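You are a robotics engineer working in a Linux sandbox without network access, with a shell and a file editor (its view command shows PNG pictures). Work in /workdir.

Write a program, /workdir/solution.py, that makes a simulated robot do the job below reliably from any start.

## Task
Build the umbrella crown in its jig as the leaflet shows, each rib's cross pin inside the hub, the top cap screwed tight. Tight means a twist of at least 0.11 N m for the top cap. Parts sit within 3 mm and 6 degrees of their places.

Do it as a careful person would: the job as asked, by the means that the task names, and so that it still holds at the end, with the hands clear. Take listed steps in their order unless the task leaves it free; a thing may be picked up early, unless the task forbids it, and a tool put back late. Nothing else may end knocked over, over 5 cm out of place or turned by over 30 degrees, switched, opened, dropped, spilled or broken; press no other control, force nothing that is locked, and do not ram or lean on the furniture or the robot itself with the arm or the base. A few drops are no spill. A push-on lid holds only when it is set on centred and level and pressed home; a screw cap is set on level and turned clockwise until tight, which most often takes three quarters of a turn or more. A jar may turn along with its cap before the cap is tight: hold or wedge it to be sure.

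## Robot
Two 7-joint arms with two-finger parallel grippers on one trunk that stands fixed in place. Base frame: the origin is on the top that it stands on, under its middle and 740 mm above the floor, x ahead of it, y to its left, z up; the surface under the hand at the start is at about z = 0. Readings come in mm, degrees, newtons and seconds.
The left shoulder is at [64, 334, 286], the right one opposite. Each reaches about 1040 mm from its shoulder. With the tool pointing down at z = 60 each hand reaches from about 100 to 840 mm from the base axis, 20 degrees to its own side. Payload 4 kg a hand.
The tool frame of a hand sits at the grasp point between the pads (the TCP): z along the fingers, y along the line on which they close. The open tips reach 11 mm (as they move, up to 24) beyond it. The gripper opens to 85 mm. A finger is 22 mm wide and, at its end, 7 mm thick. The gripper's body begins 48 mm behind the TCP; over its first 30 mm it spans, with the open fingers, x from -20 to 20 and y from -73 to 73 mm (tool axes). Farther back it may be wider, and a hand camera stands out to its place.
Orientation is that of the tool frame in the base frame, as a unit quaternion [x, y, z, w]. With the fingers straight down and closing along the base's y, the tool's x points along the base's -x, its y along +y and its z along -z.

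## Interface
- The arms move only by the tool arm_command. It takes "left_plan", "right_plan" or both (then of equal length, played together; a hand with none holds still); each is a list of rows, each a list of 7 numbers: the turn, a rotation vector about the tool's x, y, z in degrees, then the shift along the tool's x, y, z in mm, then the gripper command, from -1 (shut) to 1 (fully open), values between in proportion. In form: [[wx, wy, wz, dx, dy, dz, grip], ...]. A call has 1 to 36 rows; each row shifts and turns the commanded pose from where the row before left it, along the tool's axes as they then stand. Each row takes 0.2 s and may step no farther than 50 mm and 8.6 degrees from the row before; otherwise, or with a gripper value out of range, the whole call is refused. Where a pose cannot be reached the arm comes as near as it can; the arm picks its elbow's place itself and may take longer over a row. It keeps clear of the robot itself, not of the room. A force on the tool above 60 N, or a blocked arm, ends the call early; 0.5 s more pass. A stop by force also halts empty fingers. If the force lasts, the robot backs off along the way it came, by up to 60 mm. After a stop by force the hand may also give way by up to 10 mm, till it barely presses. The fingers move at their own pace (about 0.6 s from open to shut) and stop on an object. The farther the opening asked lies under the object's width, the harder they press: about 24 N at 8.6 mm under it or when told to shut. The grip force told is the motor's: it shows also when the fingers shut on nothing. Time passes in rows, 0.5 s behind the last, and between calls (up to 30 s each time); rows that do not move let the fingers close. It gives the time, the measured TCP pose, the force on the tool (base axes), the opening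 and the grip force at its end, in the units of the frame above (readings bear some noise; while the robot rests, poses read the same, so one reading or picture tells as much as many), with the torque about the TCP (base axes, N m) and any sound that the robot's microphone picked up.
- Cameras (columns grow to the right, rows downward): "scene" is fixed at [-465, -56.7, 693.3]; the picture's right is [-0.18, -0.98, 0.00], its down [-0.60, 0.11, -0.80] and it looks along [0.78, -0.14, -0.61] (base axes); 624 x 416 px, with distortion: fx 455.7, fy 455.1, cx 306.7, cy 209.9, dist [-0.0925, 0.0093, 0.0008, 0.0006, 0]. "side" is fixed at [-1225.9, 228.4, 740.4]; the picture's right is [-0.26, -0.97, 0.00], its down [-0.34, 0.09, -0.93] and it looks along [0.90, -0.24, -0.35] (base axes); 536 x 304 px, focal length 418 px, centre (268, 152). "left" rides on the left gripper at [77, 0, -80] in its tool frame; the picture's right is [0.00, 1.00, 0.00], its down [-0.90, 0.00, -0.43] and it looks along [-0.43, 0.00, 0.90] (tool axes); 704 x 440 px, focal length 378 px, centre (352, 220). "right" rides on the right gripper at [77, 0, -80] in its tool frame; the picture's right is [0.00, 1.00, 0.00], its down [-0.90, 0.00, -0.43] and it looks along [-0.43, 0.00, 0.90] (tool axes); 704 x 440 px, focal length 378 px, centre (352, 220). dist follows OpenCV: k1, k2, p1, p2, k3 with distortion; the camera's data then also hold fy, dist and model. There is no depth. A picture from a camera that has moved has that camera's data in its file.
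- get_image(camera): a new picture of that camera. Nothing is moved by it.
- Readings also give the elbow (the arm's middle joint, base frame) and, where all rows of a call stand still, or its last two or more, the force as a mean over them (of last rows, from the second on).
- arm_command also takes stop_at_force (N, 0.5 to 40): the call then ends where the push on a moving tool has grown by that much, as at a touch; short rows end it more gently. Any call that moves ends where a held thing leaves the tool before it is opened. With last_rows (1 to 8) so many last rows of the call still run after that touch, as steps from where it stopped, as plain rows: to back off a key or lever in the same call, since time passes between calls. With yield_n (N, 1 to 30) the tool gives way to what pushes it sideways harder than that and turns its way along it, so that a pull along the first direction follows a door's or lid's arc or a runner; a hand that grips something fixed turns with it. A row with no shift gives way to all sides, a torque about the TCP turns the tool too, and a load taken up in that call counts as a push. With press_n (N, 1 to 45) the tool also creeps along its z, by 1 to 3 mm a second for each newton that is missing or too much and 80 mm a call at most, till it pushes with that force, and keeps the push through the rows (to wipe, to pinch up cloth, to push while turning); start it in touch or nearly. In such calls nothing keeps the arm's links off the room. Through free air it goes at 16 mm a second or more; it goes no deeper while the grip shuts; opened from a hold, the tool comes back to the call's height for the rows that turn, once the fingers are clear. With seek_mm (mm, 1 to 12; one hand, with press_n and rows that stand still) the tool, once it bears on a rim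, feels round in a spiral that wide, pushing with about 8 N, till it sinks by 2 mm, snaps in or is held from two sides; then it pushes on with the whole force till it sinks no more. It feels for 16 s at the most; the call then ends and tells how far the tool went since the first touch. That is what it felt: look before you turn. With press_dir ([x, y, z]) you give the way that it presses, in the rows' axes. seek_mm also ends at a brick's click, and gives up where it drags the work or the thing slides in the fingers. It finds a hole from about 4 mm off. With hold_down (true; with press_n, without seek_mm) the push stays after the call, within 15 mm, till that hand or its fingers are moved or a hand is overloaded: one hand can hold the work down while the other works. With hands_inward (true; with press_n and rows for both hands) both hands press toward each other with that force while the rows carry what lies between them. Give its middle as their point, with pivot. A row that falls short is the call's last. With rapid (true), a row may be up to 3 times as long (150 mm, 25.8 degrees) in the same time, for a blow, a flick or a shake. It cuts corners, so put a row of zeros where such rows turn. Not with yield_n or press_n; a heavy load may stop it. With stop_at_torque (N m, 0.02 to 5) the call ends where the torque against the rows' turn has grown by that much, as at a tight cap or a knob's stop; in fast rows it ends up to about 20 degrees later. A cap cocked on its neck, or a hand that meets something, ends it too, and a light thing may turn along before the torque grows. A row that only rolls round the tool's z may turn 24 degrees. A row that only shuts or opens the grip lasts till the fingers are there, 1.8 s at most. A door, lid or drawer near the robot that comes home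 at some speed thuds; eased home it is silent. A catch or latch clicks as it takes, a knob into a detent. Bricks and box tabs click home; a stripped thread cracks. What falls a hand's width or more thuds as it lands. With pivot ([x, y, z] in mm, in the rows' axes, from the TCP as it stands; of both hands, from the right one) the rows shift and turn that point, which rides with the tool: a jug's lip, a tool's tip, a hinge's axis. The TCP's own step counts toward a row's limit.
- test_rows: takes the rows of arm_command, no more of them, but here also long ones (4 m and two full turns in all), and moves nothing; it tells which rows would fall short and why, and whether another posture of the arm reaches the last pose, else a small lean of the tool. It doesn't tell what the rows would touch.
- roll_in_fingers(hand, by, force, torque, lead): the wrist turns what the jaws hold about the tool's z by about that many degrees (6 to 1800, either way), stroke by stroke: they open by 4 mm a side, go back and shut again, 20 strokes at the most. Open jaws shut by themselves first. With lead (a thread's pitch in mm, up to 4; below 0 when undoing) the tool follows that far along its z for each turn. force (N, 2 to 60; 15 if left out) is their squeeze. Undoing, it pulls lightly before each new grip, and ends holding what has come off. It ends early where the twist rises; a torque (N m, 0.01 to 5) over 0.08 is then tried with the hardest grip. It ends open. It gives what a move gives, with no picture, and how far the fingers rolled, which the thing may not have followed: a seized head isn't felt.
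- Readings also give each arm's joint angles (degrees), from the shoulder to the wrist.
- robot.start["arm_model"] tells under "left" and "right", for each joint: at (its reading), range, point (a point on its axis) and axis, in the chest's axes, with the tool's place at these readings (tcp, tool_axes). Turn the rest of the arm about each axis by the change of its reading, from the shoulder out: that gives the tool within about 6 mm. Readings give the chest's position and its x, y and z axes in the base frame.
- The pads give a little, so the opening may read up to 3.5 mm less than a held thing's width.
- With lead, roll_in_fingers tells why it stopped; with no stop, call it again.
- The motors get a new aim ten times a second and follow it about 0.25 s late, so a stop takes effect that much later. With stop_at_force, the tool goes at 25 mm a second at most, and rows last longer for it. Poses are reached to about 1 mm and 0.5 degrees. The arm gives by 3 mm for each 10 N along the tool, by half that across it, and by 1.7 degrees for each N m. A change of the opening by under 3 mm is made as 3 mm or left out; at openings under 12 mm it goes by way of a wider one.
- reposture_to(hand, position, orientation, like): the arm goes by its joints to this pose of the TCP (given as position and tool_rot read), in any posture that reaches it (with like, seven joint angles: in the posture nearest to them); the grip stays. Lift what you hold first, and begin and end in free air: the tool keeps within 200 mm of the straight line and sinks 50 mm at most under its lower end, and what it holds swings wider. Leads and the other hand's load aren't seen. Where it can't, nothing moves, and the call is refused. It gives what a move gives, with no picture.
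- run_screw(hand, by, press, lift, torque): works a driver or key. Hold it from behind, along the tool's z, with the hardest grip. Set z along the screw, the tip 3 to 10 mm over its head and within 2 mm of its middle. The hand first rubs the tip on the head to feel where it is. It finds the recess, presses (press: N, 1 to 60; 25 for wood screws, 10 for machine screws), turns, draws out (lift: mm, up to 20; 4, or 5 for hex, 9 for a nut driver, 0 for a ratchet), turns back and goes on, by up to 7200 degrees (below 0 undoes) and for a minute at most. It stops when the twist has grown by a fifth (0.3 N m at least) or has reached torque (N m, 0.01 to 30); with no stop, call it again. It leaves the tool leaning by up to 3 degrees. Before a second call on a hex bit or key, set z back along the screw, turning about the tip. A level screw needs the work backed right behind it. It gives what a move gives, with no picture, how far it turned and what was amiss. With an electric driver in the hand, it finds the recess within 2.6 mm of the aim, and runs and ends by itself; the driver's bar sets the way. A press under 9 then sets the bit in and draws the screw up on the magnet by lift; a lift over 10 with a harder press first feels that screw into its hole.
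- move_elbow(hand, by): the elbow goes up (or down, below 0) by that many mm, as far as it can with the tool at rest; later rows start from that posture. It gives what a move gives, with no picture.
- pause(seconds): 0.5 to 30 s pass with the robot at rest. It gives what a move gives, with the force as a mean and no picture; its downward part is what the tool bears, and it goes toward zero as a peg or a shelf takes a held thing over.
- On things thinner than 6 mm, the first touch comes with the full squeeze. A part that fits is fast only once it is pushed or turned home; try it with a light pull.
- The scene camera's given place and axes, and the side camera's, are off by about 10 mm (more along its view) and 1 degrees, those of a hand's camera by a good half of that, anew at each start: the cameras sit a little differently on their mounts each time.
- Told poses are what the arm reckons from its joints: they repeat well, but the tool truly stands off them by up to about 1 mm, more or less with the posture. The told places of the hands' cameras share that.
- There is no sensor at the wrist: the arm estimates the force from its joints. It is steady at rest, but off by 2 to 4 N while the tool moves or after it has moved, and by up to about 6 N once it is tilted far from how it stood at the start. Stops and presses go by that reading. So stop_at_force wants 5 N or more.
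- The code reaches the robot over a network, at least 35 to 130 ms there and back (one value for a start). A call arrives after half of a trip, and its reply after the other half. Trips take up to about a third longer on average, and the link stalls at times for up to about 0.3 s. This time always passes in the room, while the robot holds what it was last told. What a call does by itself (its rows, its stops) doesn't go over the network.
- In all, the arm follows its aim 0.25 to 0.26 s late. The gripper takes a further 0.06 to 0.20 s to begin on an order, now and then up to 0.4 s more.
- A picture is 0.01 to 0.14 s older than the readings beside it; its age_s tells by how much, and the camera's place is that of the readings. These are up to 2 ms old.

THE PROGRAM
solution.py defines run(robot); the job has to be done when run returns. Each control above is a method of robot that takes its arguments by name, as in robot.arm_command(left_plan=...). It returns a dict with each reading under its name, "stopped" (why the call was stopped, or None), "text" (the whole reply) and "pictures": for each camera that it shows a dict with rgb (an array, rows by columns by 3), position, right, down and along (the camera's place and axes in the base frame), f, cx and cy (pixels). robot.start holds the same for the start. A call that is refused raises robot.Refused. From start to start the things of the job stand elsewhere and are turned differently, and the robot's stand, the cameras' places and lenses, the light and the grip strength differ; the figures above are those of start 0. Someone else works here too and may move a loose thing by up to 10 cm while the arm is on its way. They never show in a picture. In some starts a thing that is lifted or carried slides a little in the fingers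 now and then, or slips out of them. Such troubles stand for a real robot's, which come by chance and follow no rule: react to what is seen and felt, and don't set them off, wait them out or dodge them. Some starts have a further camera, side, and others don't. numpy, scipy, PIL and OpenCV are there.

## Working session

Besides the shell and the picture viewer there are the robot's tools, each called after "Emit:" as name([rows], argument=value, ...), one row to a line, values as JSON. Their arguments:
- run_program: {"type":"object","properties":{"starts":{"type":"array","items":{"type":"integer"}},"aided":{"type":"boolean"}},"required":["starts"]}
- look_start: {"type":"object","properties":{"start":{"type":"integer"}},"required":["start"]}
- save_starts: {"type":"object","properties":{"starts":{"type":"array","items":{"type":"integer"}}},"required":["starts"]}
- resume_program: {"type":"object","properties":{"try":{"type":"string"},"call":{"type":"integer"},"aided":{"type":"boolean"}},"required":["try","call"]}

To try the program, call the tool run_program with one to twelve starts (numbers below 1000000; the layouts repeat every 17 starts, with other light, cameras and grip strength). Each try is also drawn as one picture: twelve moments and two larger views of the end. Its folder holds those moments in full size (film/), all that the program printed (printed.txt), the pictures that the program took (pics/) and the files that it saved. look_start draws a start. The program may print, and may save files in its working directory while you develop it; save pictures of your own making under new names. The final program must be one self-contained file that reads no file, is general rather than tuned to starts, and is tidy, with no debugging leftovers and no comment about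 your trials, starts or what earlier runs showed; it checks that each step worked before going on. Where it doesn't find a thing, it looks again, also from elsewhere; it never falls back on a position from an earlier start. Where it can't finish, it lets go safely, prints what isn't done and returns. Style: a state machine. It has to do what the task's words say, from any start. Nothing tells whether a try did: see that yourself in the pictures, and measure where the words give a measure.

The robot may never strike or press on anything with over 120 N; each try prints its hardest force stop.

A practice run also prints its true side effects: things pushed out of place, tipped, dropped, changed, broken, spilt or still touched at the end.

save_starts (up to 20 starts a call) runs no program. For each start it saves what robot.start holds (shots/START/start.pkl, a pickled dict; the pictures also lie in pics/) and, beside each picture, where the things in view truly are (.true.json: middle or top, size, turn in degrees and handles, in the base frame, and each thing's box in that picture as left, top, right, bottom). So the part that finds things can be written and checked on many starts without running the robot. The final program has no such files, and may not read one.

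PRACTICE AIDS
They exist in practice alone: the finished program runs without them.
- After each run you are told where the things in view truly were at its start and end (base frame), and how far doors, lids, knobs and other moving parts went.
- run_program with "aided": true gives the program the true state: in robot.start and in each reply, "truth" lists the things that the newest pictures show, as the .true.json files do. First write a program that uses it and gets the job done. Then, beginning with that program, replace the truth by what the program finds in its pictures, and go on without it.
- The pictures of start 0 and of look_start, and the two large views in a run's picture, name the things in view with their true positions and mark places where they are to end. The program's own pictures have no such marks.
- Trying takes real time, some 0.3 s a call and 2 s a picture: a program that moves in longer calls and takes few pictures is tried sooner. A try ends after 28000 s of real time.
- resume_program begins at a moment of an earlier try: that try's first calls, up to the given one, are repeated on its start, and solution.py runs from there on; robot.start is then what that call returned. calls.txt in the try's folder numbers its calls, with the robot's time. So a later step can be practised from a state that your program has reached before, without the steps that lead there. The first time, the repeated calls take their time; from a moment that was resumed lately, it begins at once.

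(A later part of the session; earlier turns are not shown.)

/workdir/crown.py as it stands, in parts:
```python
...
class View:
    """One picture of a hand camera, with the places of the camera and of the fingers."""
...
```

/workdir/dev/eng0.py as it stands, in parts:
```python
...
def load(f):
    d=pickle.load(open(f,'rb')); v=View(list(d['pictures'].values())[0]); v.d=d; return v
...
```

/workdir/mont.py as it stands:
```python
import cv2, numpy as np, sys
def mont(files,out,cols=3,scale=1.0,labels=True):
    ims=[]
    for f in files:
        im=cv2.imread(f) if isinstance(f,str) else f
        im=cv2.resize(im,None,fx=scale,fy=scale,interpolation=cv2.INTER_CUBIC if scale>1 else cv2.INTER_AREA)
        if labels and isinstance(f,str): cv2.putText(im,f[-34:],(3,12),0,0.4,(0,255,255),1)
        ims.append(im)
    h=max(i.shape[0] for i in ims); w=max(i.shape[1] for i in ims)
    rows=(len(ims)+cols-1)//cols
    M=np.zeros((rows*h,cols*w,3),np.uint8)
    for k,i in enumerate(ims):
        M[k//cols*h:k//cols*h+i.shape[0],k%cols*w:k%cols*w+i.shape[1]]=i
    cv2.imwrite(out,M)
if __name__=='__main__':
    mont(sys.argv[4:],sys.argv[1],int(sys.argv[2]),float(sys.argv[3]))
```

```bash
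cd /workdir; R=$(ls -d runs/*start10 | tail -1); echo $R; cut -c1-200 $R/log.txt | grep -v '\[v0'
```

```text
runs/009_start10
   . l t1.2 aim [486.8 487.2 400. ] y0 t0 err [-0.7 -0.1  0. ] F[ 1.4 -0.2 -0.3] g85.1 q[   8   23   48   67  -17   97 -145]  
   . r t2.3 aim [375.8 -18.2 400. ] y-0 t0 err [-0.5 -0.7 -0.1] F[-1.1  1.2 -0.1] g85.1 q[ 44  18   0  68   0  94 136]  
   . r t3.2 aim [375.8 -18.2 400. ] y-0 t0 err [-0.5 -0.4 -0.5] F[-1.2  1.1  0.4] g85.1 q[ 44  18   0  68   0  94 136]  
go None [ 44.  18.   0.  68.  -0.  94. 135.]
   . r t8.7 aim [375.8 -18.2 400. ] y-90 t0 err [-0.3 -0.1  0.2] F[-0.2  0.9 -0.3] g85.1 q[44 18 -1 68  0 94 45]  
go None [44. 18.  0. 68. -0. 94. 45.]
   . r t14.1 aim [375.8 -18.2 400. ] y180 t0 err [-0.1  0.  -0.2] F[-0.2  0.7 -0.3] g85.1 q[ 45  18   1  68   0  94 -45]  
go None [ 44.  18.   0.  68.  -0.  94. -45.]
   . r t19.6 aim [375.8 -18.2 400. ] y90 t0 err [-0.1  0.6 -0.2] F[0.1 1.  1. ] g85.1 q[  45   18    0   68    0   94 -135]  
go None [  44.   18.    0.   68.   -0.   94. -135.]
   . r t27.3 aim [ 265.27 -125.57  781.55] y-135 t45 err [-0.37 -0.03  0.35] F[1.  2.4 3.2] g85.1 q[ 46  -5   0  25   0 115   0]  
park None
   . l t42.2 aim [486.8 487.2 400. ] y65 t0 err [-0.4 -0.2  0.4] F[-1.   0.9 -0.1] g85.1 q[-21  20  -2  65   1  95 135]  
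go None [-20.  20.   0.  65.  -0.  95. 135.]
   . l t47.6 aim [486.8 487.2 400. ] y155 t0 err [-0.2  0.2 -0.3] F[-0.2  0.4  0.1] g85.1 q[-19  20   2  65  -1  95  46]  
go None [-20.  20.   0.  65.  -0.  95.  45.]
   . l t53.1 aim [486.8 487.2 400. ] y-115 t0 err [-0.2  0.   0.1] F[-0.4  1.1  1.7] g85.1 q[-20  20   0  66   0  95 -44]  
go None [-20.  20.   0.  65.  -0.  95. -45.]
   . l t58.6 aim [486.8 487.2 400. ] y-25 t0 err [ 0.5 -0.3  0.2] F[0.3 0.1 0.8] g85.1 q[ -21   20   -1   65    0   95 -135]  
go None [ -20.   20.    0.   65.   -0.   95. -135.]
JIG [285. 105.   0.]
   . l t71.6 aim [285. 105. 380.] y45 t0 err [-0.1 -0.3 -0.2] F[-0.4  0.   0. ] g85.1 q[ 30   1 -15  92   0  87  90]  
go None [45.  1.  0. 92. -0. 87. 90.]
   . l t73.8 aim [285. 105. 180.] y45 t0 err [-0.5 -0.2  0.3] F[-0.6  0.6  0.2] g85.1 q[ 31  12 -16 120   4  49  85]  
   . l t83.6 aim [285. 105. 180.] y-135 t0 err [-0.2  0.2 -0.4] F[-1.6  0.3  0.9] g85.1 q[ 46  11   1 120   0  48 -89]  
go None [ 45.  11.   0. 120.  -0.  48. -90.]
   . l t86.2 aim [267.33 150.97 180.  ] y-135 t0 err [-0.63 -0.17 -0.5 ] F[-0.1  0.6  0.6] g85.1 q[ 43   6   2 127   0  47 -85]  
   . l t88.0 aim [330.96  87.31 180.  ] y-135 t0 err [ 0.24 -0.21 -0.7 ] F[-0.3  0.4 -0.4] g85.1 q[ 43  17   2 113  -1  50 -85]  
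   . l t89.8 aim [330.96  87.31 330.  ] y-135 t0 err [-0.36  0.39  0.3 ] F[-1.2  1.  -0.8] g85.1 q[ 43   7   2  94   0  78 -86]  
   . l t94.9 aim [263.79 124.28 781.4 ] y135 t45 err [-0.09  0.32 -0.  ] F[-0.8 -0.4 -0.9] g85.1 q[ 42  -5  -2  25  -1 115   0]  
park None
   . r t100.2 aim [285. 105. 380.] y153 t0 err [-0.1 -0.3 -0.7] F[0.1 0.7 1.8] g85.1 q[ 62  25   0  62   0  94 -90]  
go None [ 62.  25.   0.  61.  -0.  94. -90.]
   . r t102.5 aim [285. 105. 180.] y153 t0 err [ 0.1 -0.4  0.3] F[0.6 1.7 1.5] g85.1 q[ 62  31  -1  89   0  60 -90]  
   . r t112.4 aim [285. 105. 180.] y-27 t0 err [ 0.   0.  -0.5] F[-0.5  2.3  0. ] g85.1 q[61 31 -2 89  1 60 89]  
go None [62. 31.  0. 89. -0. 60. 90.]
   . r t115.1 aim [246.56  74.22 180.  ] y-27 t0 err [-0.36 -0.72  0.  ] F[0.8 1.1 0. ] g85.1 q[63 26 -3 98  2 56 86]  
   . r t116.8 aim [287.91 154.16 180.  ] y-27 t0 err [-0.01  0.04 -0.4 ] F[-1.1 -0.4 -0.1] g85.1 q[64 37 -2 79  1 65 87]  
   . r t118.9 aim [287.91 154.16 330.  ] y-27 t0 err [-0.01 -0.06  0.7 ] F[-0.4  0.3 -0.6] g85.1 q[64 32 -1 59  0 89 88]  
   . r t124.1 aim [192.   -72.09 781.55] y-117 t45 err [-0.2   0.19 -0.45] F[1.  2.9 1.9] g85.1 q[ 67  -5   2  24   2 116   0]  
park None
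```

```bash
cd /workdir; cat > tools.py <<'E'
import pickle,glob,sys,importlib,cv2,numpy as np
from crown import *
from mont import mont
np.set_printoptions(precision=2,suppress=True,linewidth=180)
def lv(f,mount=None):
    d=pickle.load(open(f,'rb')); v=View(d['pic'],d['hand'],d['gap'],d['mount'] if mount is None else mount); v.d=d; return v
def bgr(v,g=1): return (255*(v.rgb[:,:,::-1]/255)**g).astype(np.uint8)
def lastrun(s): return sorted(glob.glob(f'runs/*_start{s}'))[-1]
E
python3 - <<'E'
from tools import *
mont([bgr(lv(f)) for s in (0,10) for f in sorted(glob.glob(lastrun(s)+'/v*.pkl'))[:8]],'v/a.png',4,0.68)
E
```

```text
(no output)
```

View /workdir/v/a.png

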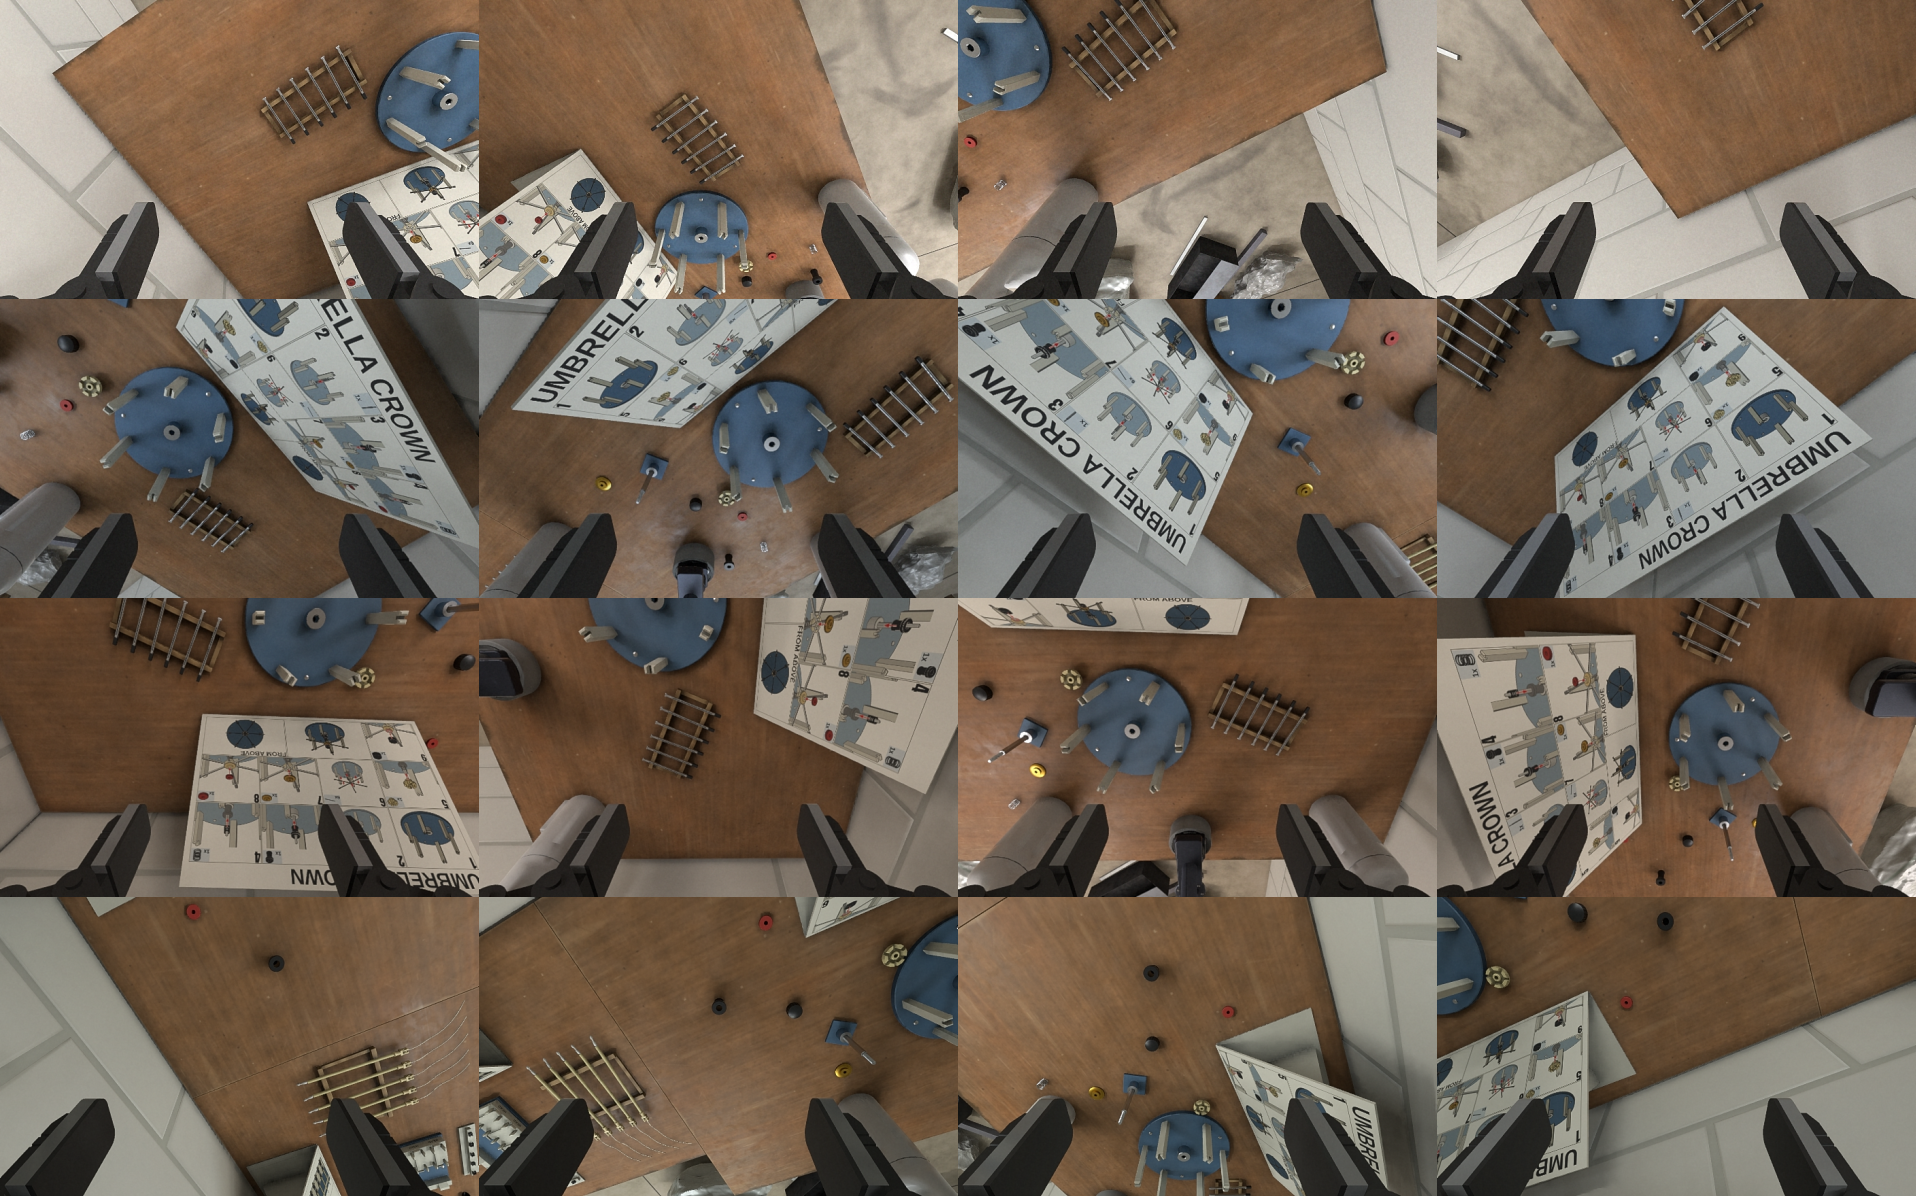

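Emit:
run_program(starts=[18,36,54,72,90,108,126,144,164,182,200,218])

```text
start 18: the program ran to its end; ended at 123 s after 43 calls; force stops 0; side effects: none; picture: runs/010_start18/film.png
truly, at the start (base frame, mm): umbrella shaft middle [238.0, 250.0, 65.0], turned -67.0 degrees; black runner middle [148.0, 498.0, 16.0], turned -35.0 degrees; buffer spring middle [302.0, 296.0, 10.0], turned 147.0 degrees; slotted hub middle [114.0, 7.0, 10.0], turned -20.0 degrees; brass lock plate middle [138.0, 114.0, 5.0], turned 10.0 degrees; red washer middle [383.0, 244.0, 3.0], turned 36.0 degrees; umbrella rib middle [287.0, -65.0, 15.0], turned -36.0 degrees; umbrella rib middle [269.0, -89.0, 15.0], turned -38.0 degrees; umbrella rib middle [252.0, -113.0, 15.0], turned -37.0 degrees; umbrella rib middle [234.0, -137.0, 15.0], turned -35.0 degrees; umbrella rib middle [216.0, -161.0, 15.0], turned -37.0 degrees; umbrella rib middle [198.0, -185.0, 15.0], turned -38.0 degrees; top cap middle [390.0, 404.0, 9.0], turned 112.0 degrees; crown leaflet middle [549.0, 91.0, 133.0], turned -89.0 degrees; rib rest middle [240.0, -123.0, 6.0], turned -127.0 degrees; shaft stand middle [238.0, 250.0, 13.0], turned -67.0 degrees
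truly, at the end (base frame, mm): umbrella shaft middle [238.0, 250.0, 65.0], turned -67.0 degrees; black runner middle [148.0, 498.0, 16.0], turned -35.0 degrees; buffer spring middle [302.0, 296.0, 10.0], turned 147.0 degrees; slotted hub middle [114.0, 7.0, 10.0], turned -20.0 degrees; brass lock plate middle [138.0, 114.0, 5.0], turned 10.0 degrees; red washer middle [383.0, 244.0, 3.0], turned 36.0 degrees; umbrella rib middle [287.0, -65.0, 15.0], turned -36.0 degrees; umbrella rib middle [269.0, -89.0, 15.0], turned -38.0 degrees; umbrella rib middle [252.0, -113.0, 15.0], turned -37.0 degrees; umbrella rib middle [234.0, -137.0, 15.0], turned -35.0 degrees; umbrella rib middle [216.0, -161.0, 15.0], turned -37.0 degrees; umbrella rib middle [198.0, -185.0, 15.0], turned -38.0 degrees; top cap middle [390.0, 404.0, 9.0], turned 112.0 degrees

start 36: the program ran to its end; ended at 115 s after 43 calls; force stops 0; side effects: none; picture: runs/010_start36/film.png
truly, at the start (base frame, mm): umbrella shaft middle [172.0, 19.0, 65.0], turned -48.0 degrees; black runner middle [255.0, 33.0, 16.0], turned -57.0 degrees; buffer spring middle [167.0, 107.0, 10.0], turned -110.0 degrees; slotted hub middle [190.0, -227.0, 10.0], turned 43.0 degrees; brass lock plate middle [197.0, 206.0, 5.0], turned 134.0 degrees; red washer middle [301.0, 135.0, 3.0], turned 75.0 degrees; umbrella rib middle [409.0, -336.0, 15.0], turned 27.0 degrees; umbrella rib middle [422.0, -363.0, 15.0], turned 25.0 degrees; umbrella rib middle [436.0, -389.0, 15.0], turned 26.0 degrees; umbrella rib middle [449.0, -416.0, 15.0], turned 28.0 degrees; umbrella rib middle [462.0, -443.0, 15.0], turned 26.0 degrees; umbrella rib middle [476.0, -470.0, 15.0], turned 25.0 degrees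; top cap middle [61.0, -163.0, 9.0], turned -43.0 degrees; rib rest middle [439.0, -405.0, 6.0], turned -64.0 degrees; crown leaflet middle [602.0, -37.0, 133.0], turned -44.0 degrees
truly, at the end (base frame, mm): umbrella shaft middle [172.0, 19.0, 65.0], turned -48.0 degrees; black runner middle [255.0, 33.0, 16.0], turned -57.0 degrees; buffer spring middle [167.0, 107.0, 10.0], turned -110.0 degrees; slotted hub middle [190.0, -227.0, 10.0], turned 43.0 degrees; brass lock plate middle [197.0, 206.0, 5.0], turned 134.0 degrees; red washer middle [301.0, 135.0, 3.0], turned 75.0 degrees; umbrella rib middle [409.0, -336.0, 15.0], turned 27.0 degrees; umbrella rib middle [422.0, -363.0, 15.0], turned 25.0 degrees; umbrella rib middle [436.0, -389.0, 15.0], turned 26.0 degrees; umbrella rib middle [449.0, -416.0, 15.0], turned 28.0 degrees; umbrella rib middle [462.0, -443.0, 15.0], turned 26.0 degrees; umbrella rib middle [476.0, -470.0, 15.0], turned 25.0 degrees; top cap middle [61.0, -163.0, 9.0], turned -43.0 degrees

start 54: the program ran to its end; ended at 119 s after 43 calls; force stops 0; side effects: none; picture: runs/010_start54/film.png
truly, at the start (base frame, mm): umbrella shaft middle [173.0, 291.0, 65.0], turned -71.0 degrees; black runner middle [177.0, 487.0, 16.0], turned -39.0 degrees; buffer spring middle [369.0, 201.0, 10.0], turned 93.0 degrees; slotted hub middle [140.0, 45.0, 10.0], turned 180.0 degrees; brass lock plate middle [266.0, 315.0, 5.0], turned 125.0 degrees; red washer middle [374.0, 414.0, 3.0], turned 37.0 degrees; umbrella rib middle [382.0, -49.0, 15.0], turned -37.0 degrees; umbrella rib middle [364.0, -73.0, 15.0], turned -39.0 degrees; umbrella rib middle [346.0, -96.0, 15.0], turned -38.0 degrees; umbrella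 rib middle [327.0, -120.0, 15.0], turned -36.0 degrees; umbrella rib middle [309.0, -144.0, 15.0], turned -38.0 degrees; umbrella rib middle [291.0, -168.0, 15.0], turned -39.0 degrees; top cap middle [368.0, 32.0, 9.0], turned 38.0 degrees; crown leaflet middle [522.0, 239.0, 133.0], turned -91.0 degrees; rib rest middle [334.0, -106.0, 6.0], turned -128.0 degrees; shaft stand middle [173.0, 291.0, 13.0], turned -71.0 degrees
truly, at the end (base frame, mm): umbrella shaft middle [173.0, 291.0, 65.0], turned -71.0 degrees; black runner middle [177.0, 487.0, 16.0], turned -39.0 degrees; buffer spring middle [369.0, 201.0, 10.0], turned 93.0 degrees; slotted hub middle [140.0, 45.0, 10.0], turned 180.0 degrees; brass lock plate middle [266.0, 315.0, 5.0], turned 125.0 degrees; red washer middle [374.0, 414.0, 3.0], turned 37.0 degrees; umbrella rib middle [382.0, -49.0, 15.0], turned -37.0 degrees; umbrella rib middle [364.0, -73.0, 15.0], turned -39.0 degrees; umbrella rib middle [346.0, -96.0, 15.0], turned -38.0 degrees; umbrella rib middle [327.0, -120.0, 15.0], turned -36.0 degrees; umbrella rib middle [309.0, -144.0, 15.0], turned -38.0 degrees; umbrella rib middle [291.0, -168.0, 15.0], turned -39.0 degrees; top cap middle [368.0, 32.0, 9.0], turned 38.0 degrees

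start 72: the program ran to its end; ended at 123 s after 43 calls; force stops 0; side effects: none; picture: runs/010_start72/film.png
truly, at the start (base frame, mm): umbrella shaft middle [281.0, 287.0, 65.0], turned -86.0 degrees; black runner middle [339.0, 516.0, 16.0], turned -177.0 degrees; buffer spring middle [357.0, 300.0, 10.0], turned 93.0 degrees; slotted hub middle [178.0, 180.0, 10.0], turned 55.0 degrees; brass lock plate middle [415.0, 263.0, 5.0], turned -26.0 degrees; red washer middle [143.0, 504.0, 3.0], turned 95.0 degrees; umbrella rib middle [308.0, -115.0, 15.0], turned -26.0 degrees; umbrella rib middle [294.0, -142.0, 15.0], turned -28.0 degrees; umbrella rib middle [281.0, -168.0, 15.0], turned -27.0 degrees; umbrella rib middle [267.0, -195.0, 15.0], turned -26.0 degrees; umbrella rib middle [253.0, -222.0, 15.0], turned -27.0 degrees; umbrella rib middle [239.0, -248.0, 15.0], turned -28.0 degrees; top cap middle [289.0, 394.0, 9.0], turned -153.0 degrees; crown leaflet middle [567.0, 28.0, 133.0], turned -88.0 degrees; rib rest middle [270.0, -180.0, 6.0], turned -117.0 degrees; shaft stand middle [281.0, 287.0, 13.0], turned -86.0 degrees
truly, at the end (base frame, mm): umbrella shaft middle [281.0, 287.0, 65.0], turned -86.0 degrees; black runner middle [339.0, 516.0, 16.0], turned -177.0 degrees; buffer spring middle [357.0, 300.0, 10.0], turned 93.0 degrees; slotted hub middle [178.0, 180.0, 10.0], turned 55.0 degrees; brass lock plate middle [415.0, 263.0, 5.0], turned -26.0 degrees; red washer middle [143.0, 504.0, 3.0], turned 95.0 degrees; umbrella rib middle [308.0, -115.0, 15.0], turned -26.0 degrees; umbrella rib middle [294.0, -142.0, 15.0], turned -28.0 degrees; umbrella rib middle [281.0, -168.0, 15.0], turned -27.0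 degrees; umbrella rib middle [267.0, -195.0, 15.0], turned -26.0 degrees; umbrella rib middle [253.0, -222.0, 15.0], turned -27.0 degrees; umbrella rib middle [239.0, -248.0, 15.0], turned -28.0 degrees; top cap middle [289.0, 394.0, 9.0], turned -153.0 degrees

start 90: the program ran to its end; ended at 122 s after 43 calls; force stops 0; side effects: none; picture: runs/010_start90/film.png
truly, at the start (base frame, mm): umbrella shaft middle [286.0, 300.0, 65.0], turned -112.0 degrees; black runner middle [219.0, 469.0, 16.0], turned 92.0 degrees; buffer spring middle [343.0, 229.0, 10.0], turned 11.0 degrees; slotted hub middle [395.0, 354.0, 10.0], turned 34.0 degrees; brass lock plate middle [174.0, 392.0, 5.0], turned -96.0 degrees; red washer middle [258.0, 230.0, 3.0], turned 129.0 degrees; umbrella rib middle [132.0, -104.0, 15.0], turned 30.0 degrees; umbrella rib middle [146.0, -131.0, 15.0], turned 28.0 degrees; umbrella rib middle [160.0, -157.0, 15.0], turned 29.0 degrees; umbrella rib middle [175.0, -183.0, 15.0], turned 30.0 degrees; umbrella rib middle [189.0, -210.0, 15.0], turned 29.0 degrees; umbrella rib middle [204.0, -236.0, 15.0], turned 28.0 degrees; top cap middle [118.0, 147.0, 9.0], turned 56.0 degrees; crown leaflet middle [504.0, 94.0, 133.0], turned -92.0 degrees; rib rest middle [164.0, -172.0, 6.0], turned -61.0 degrees; white tip middle [460.0, 760.0, 15.0], turned to -5.0 degrees (shut 0.0, open 90.0)
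truly, at the end (base frame, mm): umbrella shaft middle [286.0, 300.0, 65.0], turned -112.0 degrees; black runner middle [219.0, 469.0, 16.0], turned 92.0 degrees; buffer spring middle [343.0, 229.0, 10.0], turned 11.0 degrees; slotted hub middle [395.0, 354.0, 10.0], turned 34.0 degrees; brass lock plate middle [174.0, 392.0, 5.0], turned -96.0 degrees; red washer middle [258.0, 230.0, 3.0], turned 129.0 degrees; umbrella rib middle [132.0, -104.0, 15.0], turned 30.0 degrees; umbrella rib middle [146.0, -131.0, 15.0], turned 28.0 degrees; umbrella rib middle [160.0, -157.0, 15.0], turned 29.0 degrees; umbrella rib middle [175.0, -183.0, 15.0], turned 30.0 degrees; umbrella rib middle [189.0, -210.0, 15.0], turned 29.0 degrees; umbrella rib middle [204.0, -236.0, 15.0], turned 28.0 degrees; top cap middle [118.0, 147.0, 9.0], turned 56.0 degrees
truly, parts that move: white tip turns from 0 (shut) to 90 (open) degrees: -5 at the start, -5 to -5 on the way, -5 at the end

start 108: the program ran to its end; ended at 122 s after 43 calls; force stops 0; side effects: none; picture: runs/010_start108/film.png
truly, at the start (base frame, mm): umbrella shaft middle [293.0, 407.0, 65.0], turned -125.0 degrees; black runner middle [414.0, 378.0, 16.0], turned -159.0 degrees; buffer spring middle [354.0, 339.0, 10.0], turned 27.0 degrees; slotted hub middle [418.0, 524.0, 10.0], turned -55.0 degrees; brass lock plate middle [524.0, 449.0, 5.0], turned -114.0 degrees; red washer middle [203.0, 354.0, 3.0], turned -109.0 degrees; umbrella rib middle [218.0, 20.0, 15.0], turned -14.0 degrees; umbrella rib middle [210.0, -9.0, 15.0], turned -16.0 degrees; umbrella rib middle [202.0, -38.0, 15.0], turned -15.0 degrees; umbrella rib middle [194.0, -67.0, 15.0], turned -14.0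 degrees; umbrella rib middle [186.0, -96.0, 15.0], turned -15.0 degrees; umbrella rib middle [178.0, -125.0, 15.0], turned -16.0 degrees; top cap middle [394.0, 457.0, 9.0], turned -12.0 degrees; crown leaflet middle [612.0, 135.0, 133.0], turned -85.0 degrees; shaft stand middle [293.0, 407.0, 13.0], turned -125.0 degrees; rib rest middle [194.0, -52.0, 6.0], turned -105.0 degrees
truly, at the end (base frame, mm): umbrella shaft middle [293.0, 407.0, 65.0], turned -125.0 degrees; black runner middle [414.0, 378.0, 16.0], turned -159.0 degrees; buffer spring middle [354.0, 339.0, 10.0], turned 27.0 degrees; slotted hub middle [418.0, 524.0, 10.0], turned -55.0 degrees; brass lock plate middle [524.0, 449.0, 5.0], turned -114.0 degrees; red washer middle [203.0, 354.0, 3.0], turned -109.0 degrees; umbrella rib middle [218.0, 20.0, 15.0], turned -14.0 degrees; umbrella rib middle [210.0, -9.0, 15.0], turned -16.0 degrees; umbrella rib middle [202.0, -38.0, 15.0], turned -15.0 degrees; umbrella rib middle [194.0, -67.0, 15.0], turned -14.0 degrees; umbrella rib middle [186.0, -96.0, 15.0], turned -15.0 degrees; umbrella rib middle [178.0, -125.0, 15.0], turned -16.0 degrees; top cap middle [394.0, 457.0, 9.0], turned -12.0 degrees

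start 126: the program ran to its end; ended at 114 s after 43 calls; force stops 0; side effects: none; picture: runs/010_start126/film.png
truly, at the start (base frame, mm): umbrella shaft middle [336.0, 318.0, 65.0], turned -86.0 degrees; black runner middle [47.0, 454.0, 16.0], turned -167.0 degrees; buffer spring middle [445.0, 203.0, 10.0], turned -53.0 degrees; slotted hub middle [487.0, 338.0, 10.0], turned -115.0 degrees; brass lock plate middle [325.0, 226.0, 5.0], turned -165.0 degrees; red washer middle [128.0, 204.0, 3.0], turned 48.0 degrees; umbrella rib middle [244.0, -51.0, 15.0], turned -14.0 degrees; umbrella rib middle [236.0, -80.0, 15.0], turned -16.0 degrees; umbrella rib middle [228.0, -109.0, 15.0], turned -15.0 degrees; umbrella rib middle [220.0, -138.0, 15.0], turned -14.0 degrees; umbrella rib middle [212.0, -167.0, 15.0], turned -15.0 degrees; umbrella rib middle [204.0, -196.0, 15.0], turned -16.0 degrees; top cap middle [145.0, 77.0, 9.0], turned -170.0 degrees; crown leaflet middle [576.0, 75.0, 133.0], turned -89.0 degrees; rib rest middle [220.0, -122.0, 6.0], turned -105.0 degrees; shaft stand middle [336.0, 318.0, 13.0], turned -86.0 degrees
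truly, at the end (base frame, mm): umbrella shaft middle [336.0, 318.0, 65.0], turned -86.0 degrees; black runner middle [47.0, 454.0, 16.0], turned -167.0 degrees; buffer spring middle [445.0, 203.0, 10.0], turned -53.0 degrees; slotted hub middle [487.0, 338.0, 10.0], turned -115.0 degrees; brass lock plate middle [325.0, 226.0, 5.0], turned -165.0 degrees; red washer middle [128.0, 204.0, 3.0], turned 48.0 degrees; umbrella rib middle [244.0, -51.0, 15.0], turned -14.0 degrees; umbrella rib middle [236.0, -80.0, 15.0], turned -16.0 degrees; umbrella rib middle [228.0, -109.0, 15.0], turned -15.0 degrees; umbrella rib middle [220.0, -138.0, 15.0], turned -14.0 degrees; umbrella rib middle [212.0, -167.0, 15.0], turned -15.0 degrees; umbrella rib middle [204.0, -196.0, 15.0], turned -16.0 degrees; top cap middle [145.0, 77.0, 9.0], turned -170.0 degrees

start 144: the program ran to its end; ended at 122 s after 43 calls; force stops 0; side effects: none; picture: runs/010_start144/film.png
truly, at the start (base frame, mm): umbrella shaft middle [359.0, 304.0, 65.0], turned -82.0 degrees; black runner middle [153.0, 304.0, 16.0], turned -23.0 degrees; buffer spring middle [136.0, 195.0, 10.0], turned -27.0 degrees; slotted hub middle [181.0, 53.0, 10.0], turned -117.0 degrees; brass lock plate middle [193.0, 584.0, 5.0], turned -13.0 degrees; red washer middle [433.0, 526.0, 3.0], turned 65.0 degrees; umbrella rib middle [270.0, -14.0, 15.0], turned 11.0 degrees; umbrella rib middle [275.0, -43.0, 15.0], turned 9.0 degrees; umbrella rib middle [280.0, -73.0, 15.0], turned 10.0 degrees; umbrella rib middle [285.0, -102.0, 15.0], turned 11.0 degrees; umbrella rib middle [290.0, -132.0, 15.0], turned 10.0 degrees; umbrella rib middle [295.0, -162.0, 15.0], turned 9.0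 degrees; top cap middle [336.0, 407.0, 9.0], turned -158.0 degrees; crown leaflet middle [532.0, 175.0, 133.0], turned -89.0 degrees; rib rest middle [279.0, -88.0, 6.0], turned -80.0 degrees; shaft stand middle [359.0, 304.0, 13.0], turned -82.0 degrees
truly, at the end (base frame, mm): umbrella shaft middle [359.0, 304.0, 65.0], turned -82.0 degrees; black runner middle [153.0, 304.0, 16.0], turned -23.0 degrees; buffer spring middle [136.0, 195.0, 10.0], turned -27.0 degrees; slotted hub middle [181.0, 53.0, 10.0], turned -117.0 degrees; brass lock plate middle [193.0, 584.0, 5.0], turned -13.0 degrees; red washer middle [433.0, 526.0, 3.0], turned 65.0 degrees; umbrella rib middle [270.0, -14.0, 15.0], turned 11.0 degrees; umbrella rib middle [275.0, -43.0, 15.0], turned 9.0 degrees; umbrella rib middle [280.0, -73.0, 15.0], turned 10.0 degrees; umbrella rib middle [285.0, -102.0, 15.0], turned 11.0 degrees; umbrella rib middle [290.0, -132.0, 15.0], turned 10.0 degrees; umbrella rib middle [295.0, -162.0, 15.0], turned 9.0 degrees; top cap middle [336.0, 407.0, 9.0], turned -158.0 degrees

start 164: the program ran to its end; ended at 125 s after 43 calls; force stops 0; side effects: none; picture: runs/010_start164/film.png
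truly, at the start (base frame, mm): umbrella shaft middle [284.0, 324.0, 65.0], turned -111.0 degrees; black runner middle [180.0, 267.0, 16.0], turned -141.0 degrees; buffer spring middle [162.0, 462.0, 10.0], turned -23.0 degrees; slotted hub middle [238.0, 18.0, 10.0], turned 33.0 degrees; brass lock plate middle [347.0, 252.0, 5.0], turned -30.0 degrees; red washer middle [112.0, 202.0, 3.0], turned -53.0 degrees; umbrella rib middle [207.0, -66.0, 15.0], turned -26.0 degrees; umbrella rib middle [193.0, -93.0, 15.0], turned -28.0 degrees; umbrella rib middle [180.0, -119.0, 15.0], turned -27.0 degrees; umbrella rib middle [166.0, -146.0, 15.0], turned -25.0 degrees; umbrella rib middle [153.0, -173.0, 15.0], turned -27.0 degrees; umbrella rib middle [139.0, -200.0, 15.0], turned -28.0 degrees; top cap middle [370.0, 472.0, 9.0], turned 161.0 degrees; crown leaflet middle [520.0, 129.0, 133.0], turned -91.0 degrees; shaft stand middle [284.0, 324.0, 13.0], turned -111.0 degrees; rib rest middle [170.0, -131.0, 6.0], turned -117.0 degrees
truly, at the end (base frame, mm): umbrella shaft middle [284.0, 324.0, 65.0], turned -111.0 degrees; black runner middle [180.0, 267.0, 16.0], turned -141.0 degrees; buffer spring middle [162.0, 462.0, 10.0], turned -23.0 degrees; slotted hub middle [238.0, 18.0, 10.0], turned 33.0 degrees; brass lock plate middle [347.0, 252.0, 5.0], turned -30.0 degrees; red washer middle [112.0, 202.0, 3.0], turned -53.0 degrees; umbrella rib middle [207.0, -66.0, 15.0], turned -26.0 degrees; umbrella rib middle [193.0, -93.0, 15.0], turned -28.0 degrees; umbrella rib middle [180.0, -119.0, 15.0], turned -27.0 degrees; umbrella rib middle [166.0, -146.0, 15.0], turned -25.0 degrees; umbrella rib middle [153.0, -173.0, 15.0], turned -27.0 degrees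; umbrella rib middle [139.0, -200.0, 15.0], turned -28.0 degrees; top cap middle [370.0, 472.0, 9.0], turned 161.0 degrees

start 182: the program ran to its end; ended at 120 s after 43 calls; force stops 0; side effects: none; picture: runs/010_start182/film.png
truly, at the start (base frame, mm): umbrella shaft middle [359.0, 249.0, 65.0], turned -111.0 degrees; black runner middle [293.0, 235.0, 16.0], turned 69.0 degrees; buffer spring middle [260.0, 304.0, 10.0], turned -104.0 degrees; slotted hub middle [235.0, 1.0, 10.0], turned 34.0 degrees; brass lock plate middle [438.0, 238.0, 5.0], turned -68.0 degrees; red washer middle [88.0, 87.0, 3.0], turned 7.0 degrees; umbrella rib middle [280.0, -87.0, 15.0], turned -19.0 degrees; umbrella rib middle [270.0, -115.0, 15.0], turned -21.0 degrees; umbrella rib middle [260.0, -143.0, 15.0], turned -20.0 degrees; umbrella rib middle [250.0, -171.0, 15.0], turned -18.0 degrees; umbrella rib middle [239.0, -199.0, 15.0], turned -20.0 degrees; umbrella rib middle [229.0, -228.0, 15.0], turned -21.0 degrees; top cap middle [324.0, 423.0, 9.0], turned 124.0 degrees; rib rest middle [251.0, -156.0, 6.0], turned -110.0 degrees; crown leaflet middle [604.0, 133.0, 133.0], turned -85.0 degrees; shaft stand middle [359.0, 249.0, 13.0], turned -111.0 degrees
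truly, at the end (base frame, mm): umbrella shaft middle [359.0, 249.0, 65.0], turned -111.0 degrees; black runner middle [293.0, 235.0, 16.0], turned 69.0 degrees; buffer spring middle [260.0, 304.0, 10.0], turned -104.0 degrees; slotted hub middle [235.0, 1.0, 10.0], turned 34.0 degrees; brass lock plate middle [438.0, 238.0, 5.0], turned -68.0 degrees; red washer middle [88.0, 87.0, 3.0], turned 7.0 degrees; umbrella rib middle [280.0, -87.0, 15.0], turned -19.0 degrees; umbrella rib middle [270.0, -115.0, 15.0], turned -21.0 degrees; umbrella rib middle [260.0, -143.0, 15.0], turned -20.0 degrees; umbrella rib middle [250.0, -171.0, 15.0], turned -18.0 degrees; umbrella rib middle [239.0, -199.0, 15.0], turned -20.0 degrees; umbrella rib middle [229.0, -228.0, 15.0], turned -21.0 degrees; top cap middle [324.0, 423.0, 9.0], turned 124.0 degrees; shaft stand middle [359.0, 249.0, 13.0], turned -111.0 degrees; crown leaflet middle [604.0, 133.0, 133.0], turned -85.0 degrees

start 200: the program ran to its end; ended at 116 s after 43 calls; force stops 0; side effects: none; picture: runs/010_start200/film.png
truly, at the start (base frame, mm): umbrella shaft middle [302.0, 253.0, 65.0], turned -112.0 degrees; black runner middle [407.0, 218.0, 16.0], turned -124.0 degrees; buffer spring middle [127.0, 420.0, 10.0], turned -116.0 degrees; slotted hub middle [283.0, 448.0, 10.0], turned -131.0 degrees; brass lock plate middle [175.0, 170.0, 5.0], turned -82.0 degrees; red washer middle [258.0, 342.0, 3.0], turned 120.0 degrees; umbrella rib middle [260.0, -67.0, 15.0], turned 10.0 degrees; umbrella rib middle [265.0, -97.0, 15.0], turned 8.0 degrees; umbrella rib middle [270.0, -126.0, 15.0], turned 9.0 degrees; umbrella rib middle [275.0, -156.0, 15.0], turned 11.0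 degrees; umbrella rib middle [280.0, -186.0, 15.0], turned 9.0 degrees; umbrella rib middle [284.0, -215.0, 15.0], turned 8.0 degrees; top cap middle [408.0, 276.0, 9.0], turned -17.0 degrees; crown leaflet middle [577.0, 96.0, 133.0], turned -96.0 degrees; white tip middle [511.0, 759.0, 15.0], turned to -5.0 degrees (shut 0.0, open 90.0); shaft stand middle [302.0, 253.0, 13.0], turned -112.0 degrees
truly, at the end (base frame, mm): umbrella shaft middle [302.0, 253.0, 65.0], turned -112.0 degrees; black runner middle [407.0, 218.0, 16.0], turned -124.0 degrees; buffer spring middle [127.0, 420.0, 10.0], turned -116.0 degrees; slotted hub middle [283.0, 448.0, 10.0], turned -131.0 degrees; brass lock plate middle [175.0, 170.0, 5.0], turned -82.0 degrees; red washer middle [258.0, 342.0, 3.0], turned 120.0 degrees; umbrella rib middle [260.0, -67.0, 15.0], turned 10.0 degrees; umbrella rib middle [265.0, -97.0, 15.0], turned 8.0 degrees; umbrella rib middle [270.0, -126.0, 15.0], turned 9.0 degrees; umbrella rib middle [275.0, -156.0, 15.0], turned 11.0 degrees; umbrella rib middle [280.0, -186.0, 15.0], turned 9.0 degrees; umbrella rib middle [284.0, -215.0, 15.0], turned 8.0 degrees; top cap middle [408.0, 276.0, 9.0], turned -17.0 degrees; shaft stand middle [302.0, 253.0, 13.0], turned -112.0 degrees; crown leaflet middle [577.0, 96.0, 133.0], turned -96.0 degrees; rib rest middle [269.0, -142.0, 6.0], turned -81.0 degrees
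truly, parts that move: white tip turns from 0 (shut) to 90 (open) degrees: -5 at the start, -5 to -5 on the way, -5 at the end

start 218: the program ran to its end; ended at 125 s after 43 calls; force stops 0; side effects: none; picture: runs/010_start218/film.png
truly, at the start (base frame, mm): umbrella shaft middle [421.0, 341.0, 65.0], turned -109.0 degrees; black runner middle [451.0, 215.0, 16.0], turned 173.0 degrees; buffer spring middle [384.0, 409.0, 10.0], turned 21.0 degrees; slotted hub middle [209.0, 141.0, 10.0], turned 156.0 degrees; brass lock plate middle [141.0, 535.0, 5.0], turned -73.0 degrees; red washer middle [321.0, 293.0, 3.0], turned 53.0 degrees; umbrella rib middle [153.0, -9.0, 15.0], turned 34.0 degrees; umbrella rib middle [170.0, -34.0, 15.0], turned 32.0 degrees; umbrella rib middle [186.0, -59.0, 15.0], turned 33.0 degrees; umbrella rib middle [202.0, -85.0, 15.0], turned 34.0 degrees; umbrella rib middle [218.0, -110.0, 15.0], turned 33.0 degrees; umbrella rib middle [235.0, -135.0, 15.0], turned 32.0 degrees; top cap middle [276.0, 341.0, 9.0], turned -80.0 degrees; shaft stand middle [421.0, 341.0, 13.0], turned -109.0 degrees; rib rest middle [191.0, -74.0, 6.0], turned -57.0 degrees; crown leaflet middle [626.0, 255.0, 133.0], turned -88.0 degrees
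truly, at the end (base frame, mm): umbrella shaft middle [421.0, 341.0, 65.0], turned -109.0 degrees; black runner middle [451.0, 215.0, 16.0], turned 173.0 degrees; buffer spring middle [384.0, 409.0, 10.0], turned 21.0 degrees; slotted hub middle [209.0, 141.0, 10.0], turned 156.0 degrees; brass lock plate middle [141.0, 535.0, 5.0], turned -73.0 degrees; red washer middle [321.0, 293.0, 3.0], turned 53.0 degrees; umbrella rib middle [153.0, -9.0, 15.0], turned 34.0 degrees; umbrella rib middle [170.0, -34.0, 15.0], turned 32.0 degrees; umbrella rib middle [186.0, -59.0, 15.0], turned 33.0 degrees; umbrella rib middle [202.0, -85.0, 15.0], turned 34.0 degrees; umbrella rib middle [218.0, -110.0, 15.0], turned 33.0 degrees; umbrella rib middle [235.0, -135.0, 15.0], turned 32.0 degrees; top cap middle [276.0, 341.0, 9.0], turned -80.0 degrees
```

```bash
cd /workdir; grep -h 'refused\|stopped\|JIG' runs/010*/log.txt | cut -c1-200 | tr '\n' ' '; ls runs | tail -3; ls runs/010_start18
```

```text
JIG [335. 155.   0.] JIG [285. 105.   0.] JIG [280. 150.   0.]    . r t122.0 aim [179.33 -65.88 781.5 ] y-115 t45 err [ -12.53  236.58 -317.1 ] F[-1.2 -0.4 -2.7] g85.3 q[ 77  24  -1  47  -1 101  58] stopped (left hand): the arm was blocked (arm near the other arm park stopped (left hand): the arm was blocked (arm near the other arm); the commanded pose is now the measured one JIG [230. 160.   0.] JIG [285. 110.   0.] JIG [330. 105.   0.] park refused JIG [330. 105.   0.] park refused JIG [330. 160.   0.] JIG [ 330. -150.    0.] JIG [230. 155.   0.] JIG [330. 105.   0.] JIG [285. 110.   0.] 010_start54
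010_start72
010_start90
calls.txt
film
film.png
log.txt
pics
printed.txt
solution.py
v000.pkl
v001.pkl
v002.pkl
v003.pkl
v004.pkl
v005.pkl
v006.pkl
v007.pkl
v008.pkl
v009.pkl
v010.pkl
v011.pkl
v012.pkl
v013.pkl
v014.pkl
v015.pkl
```

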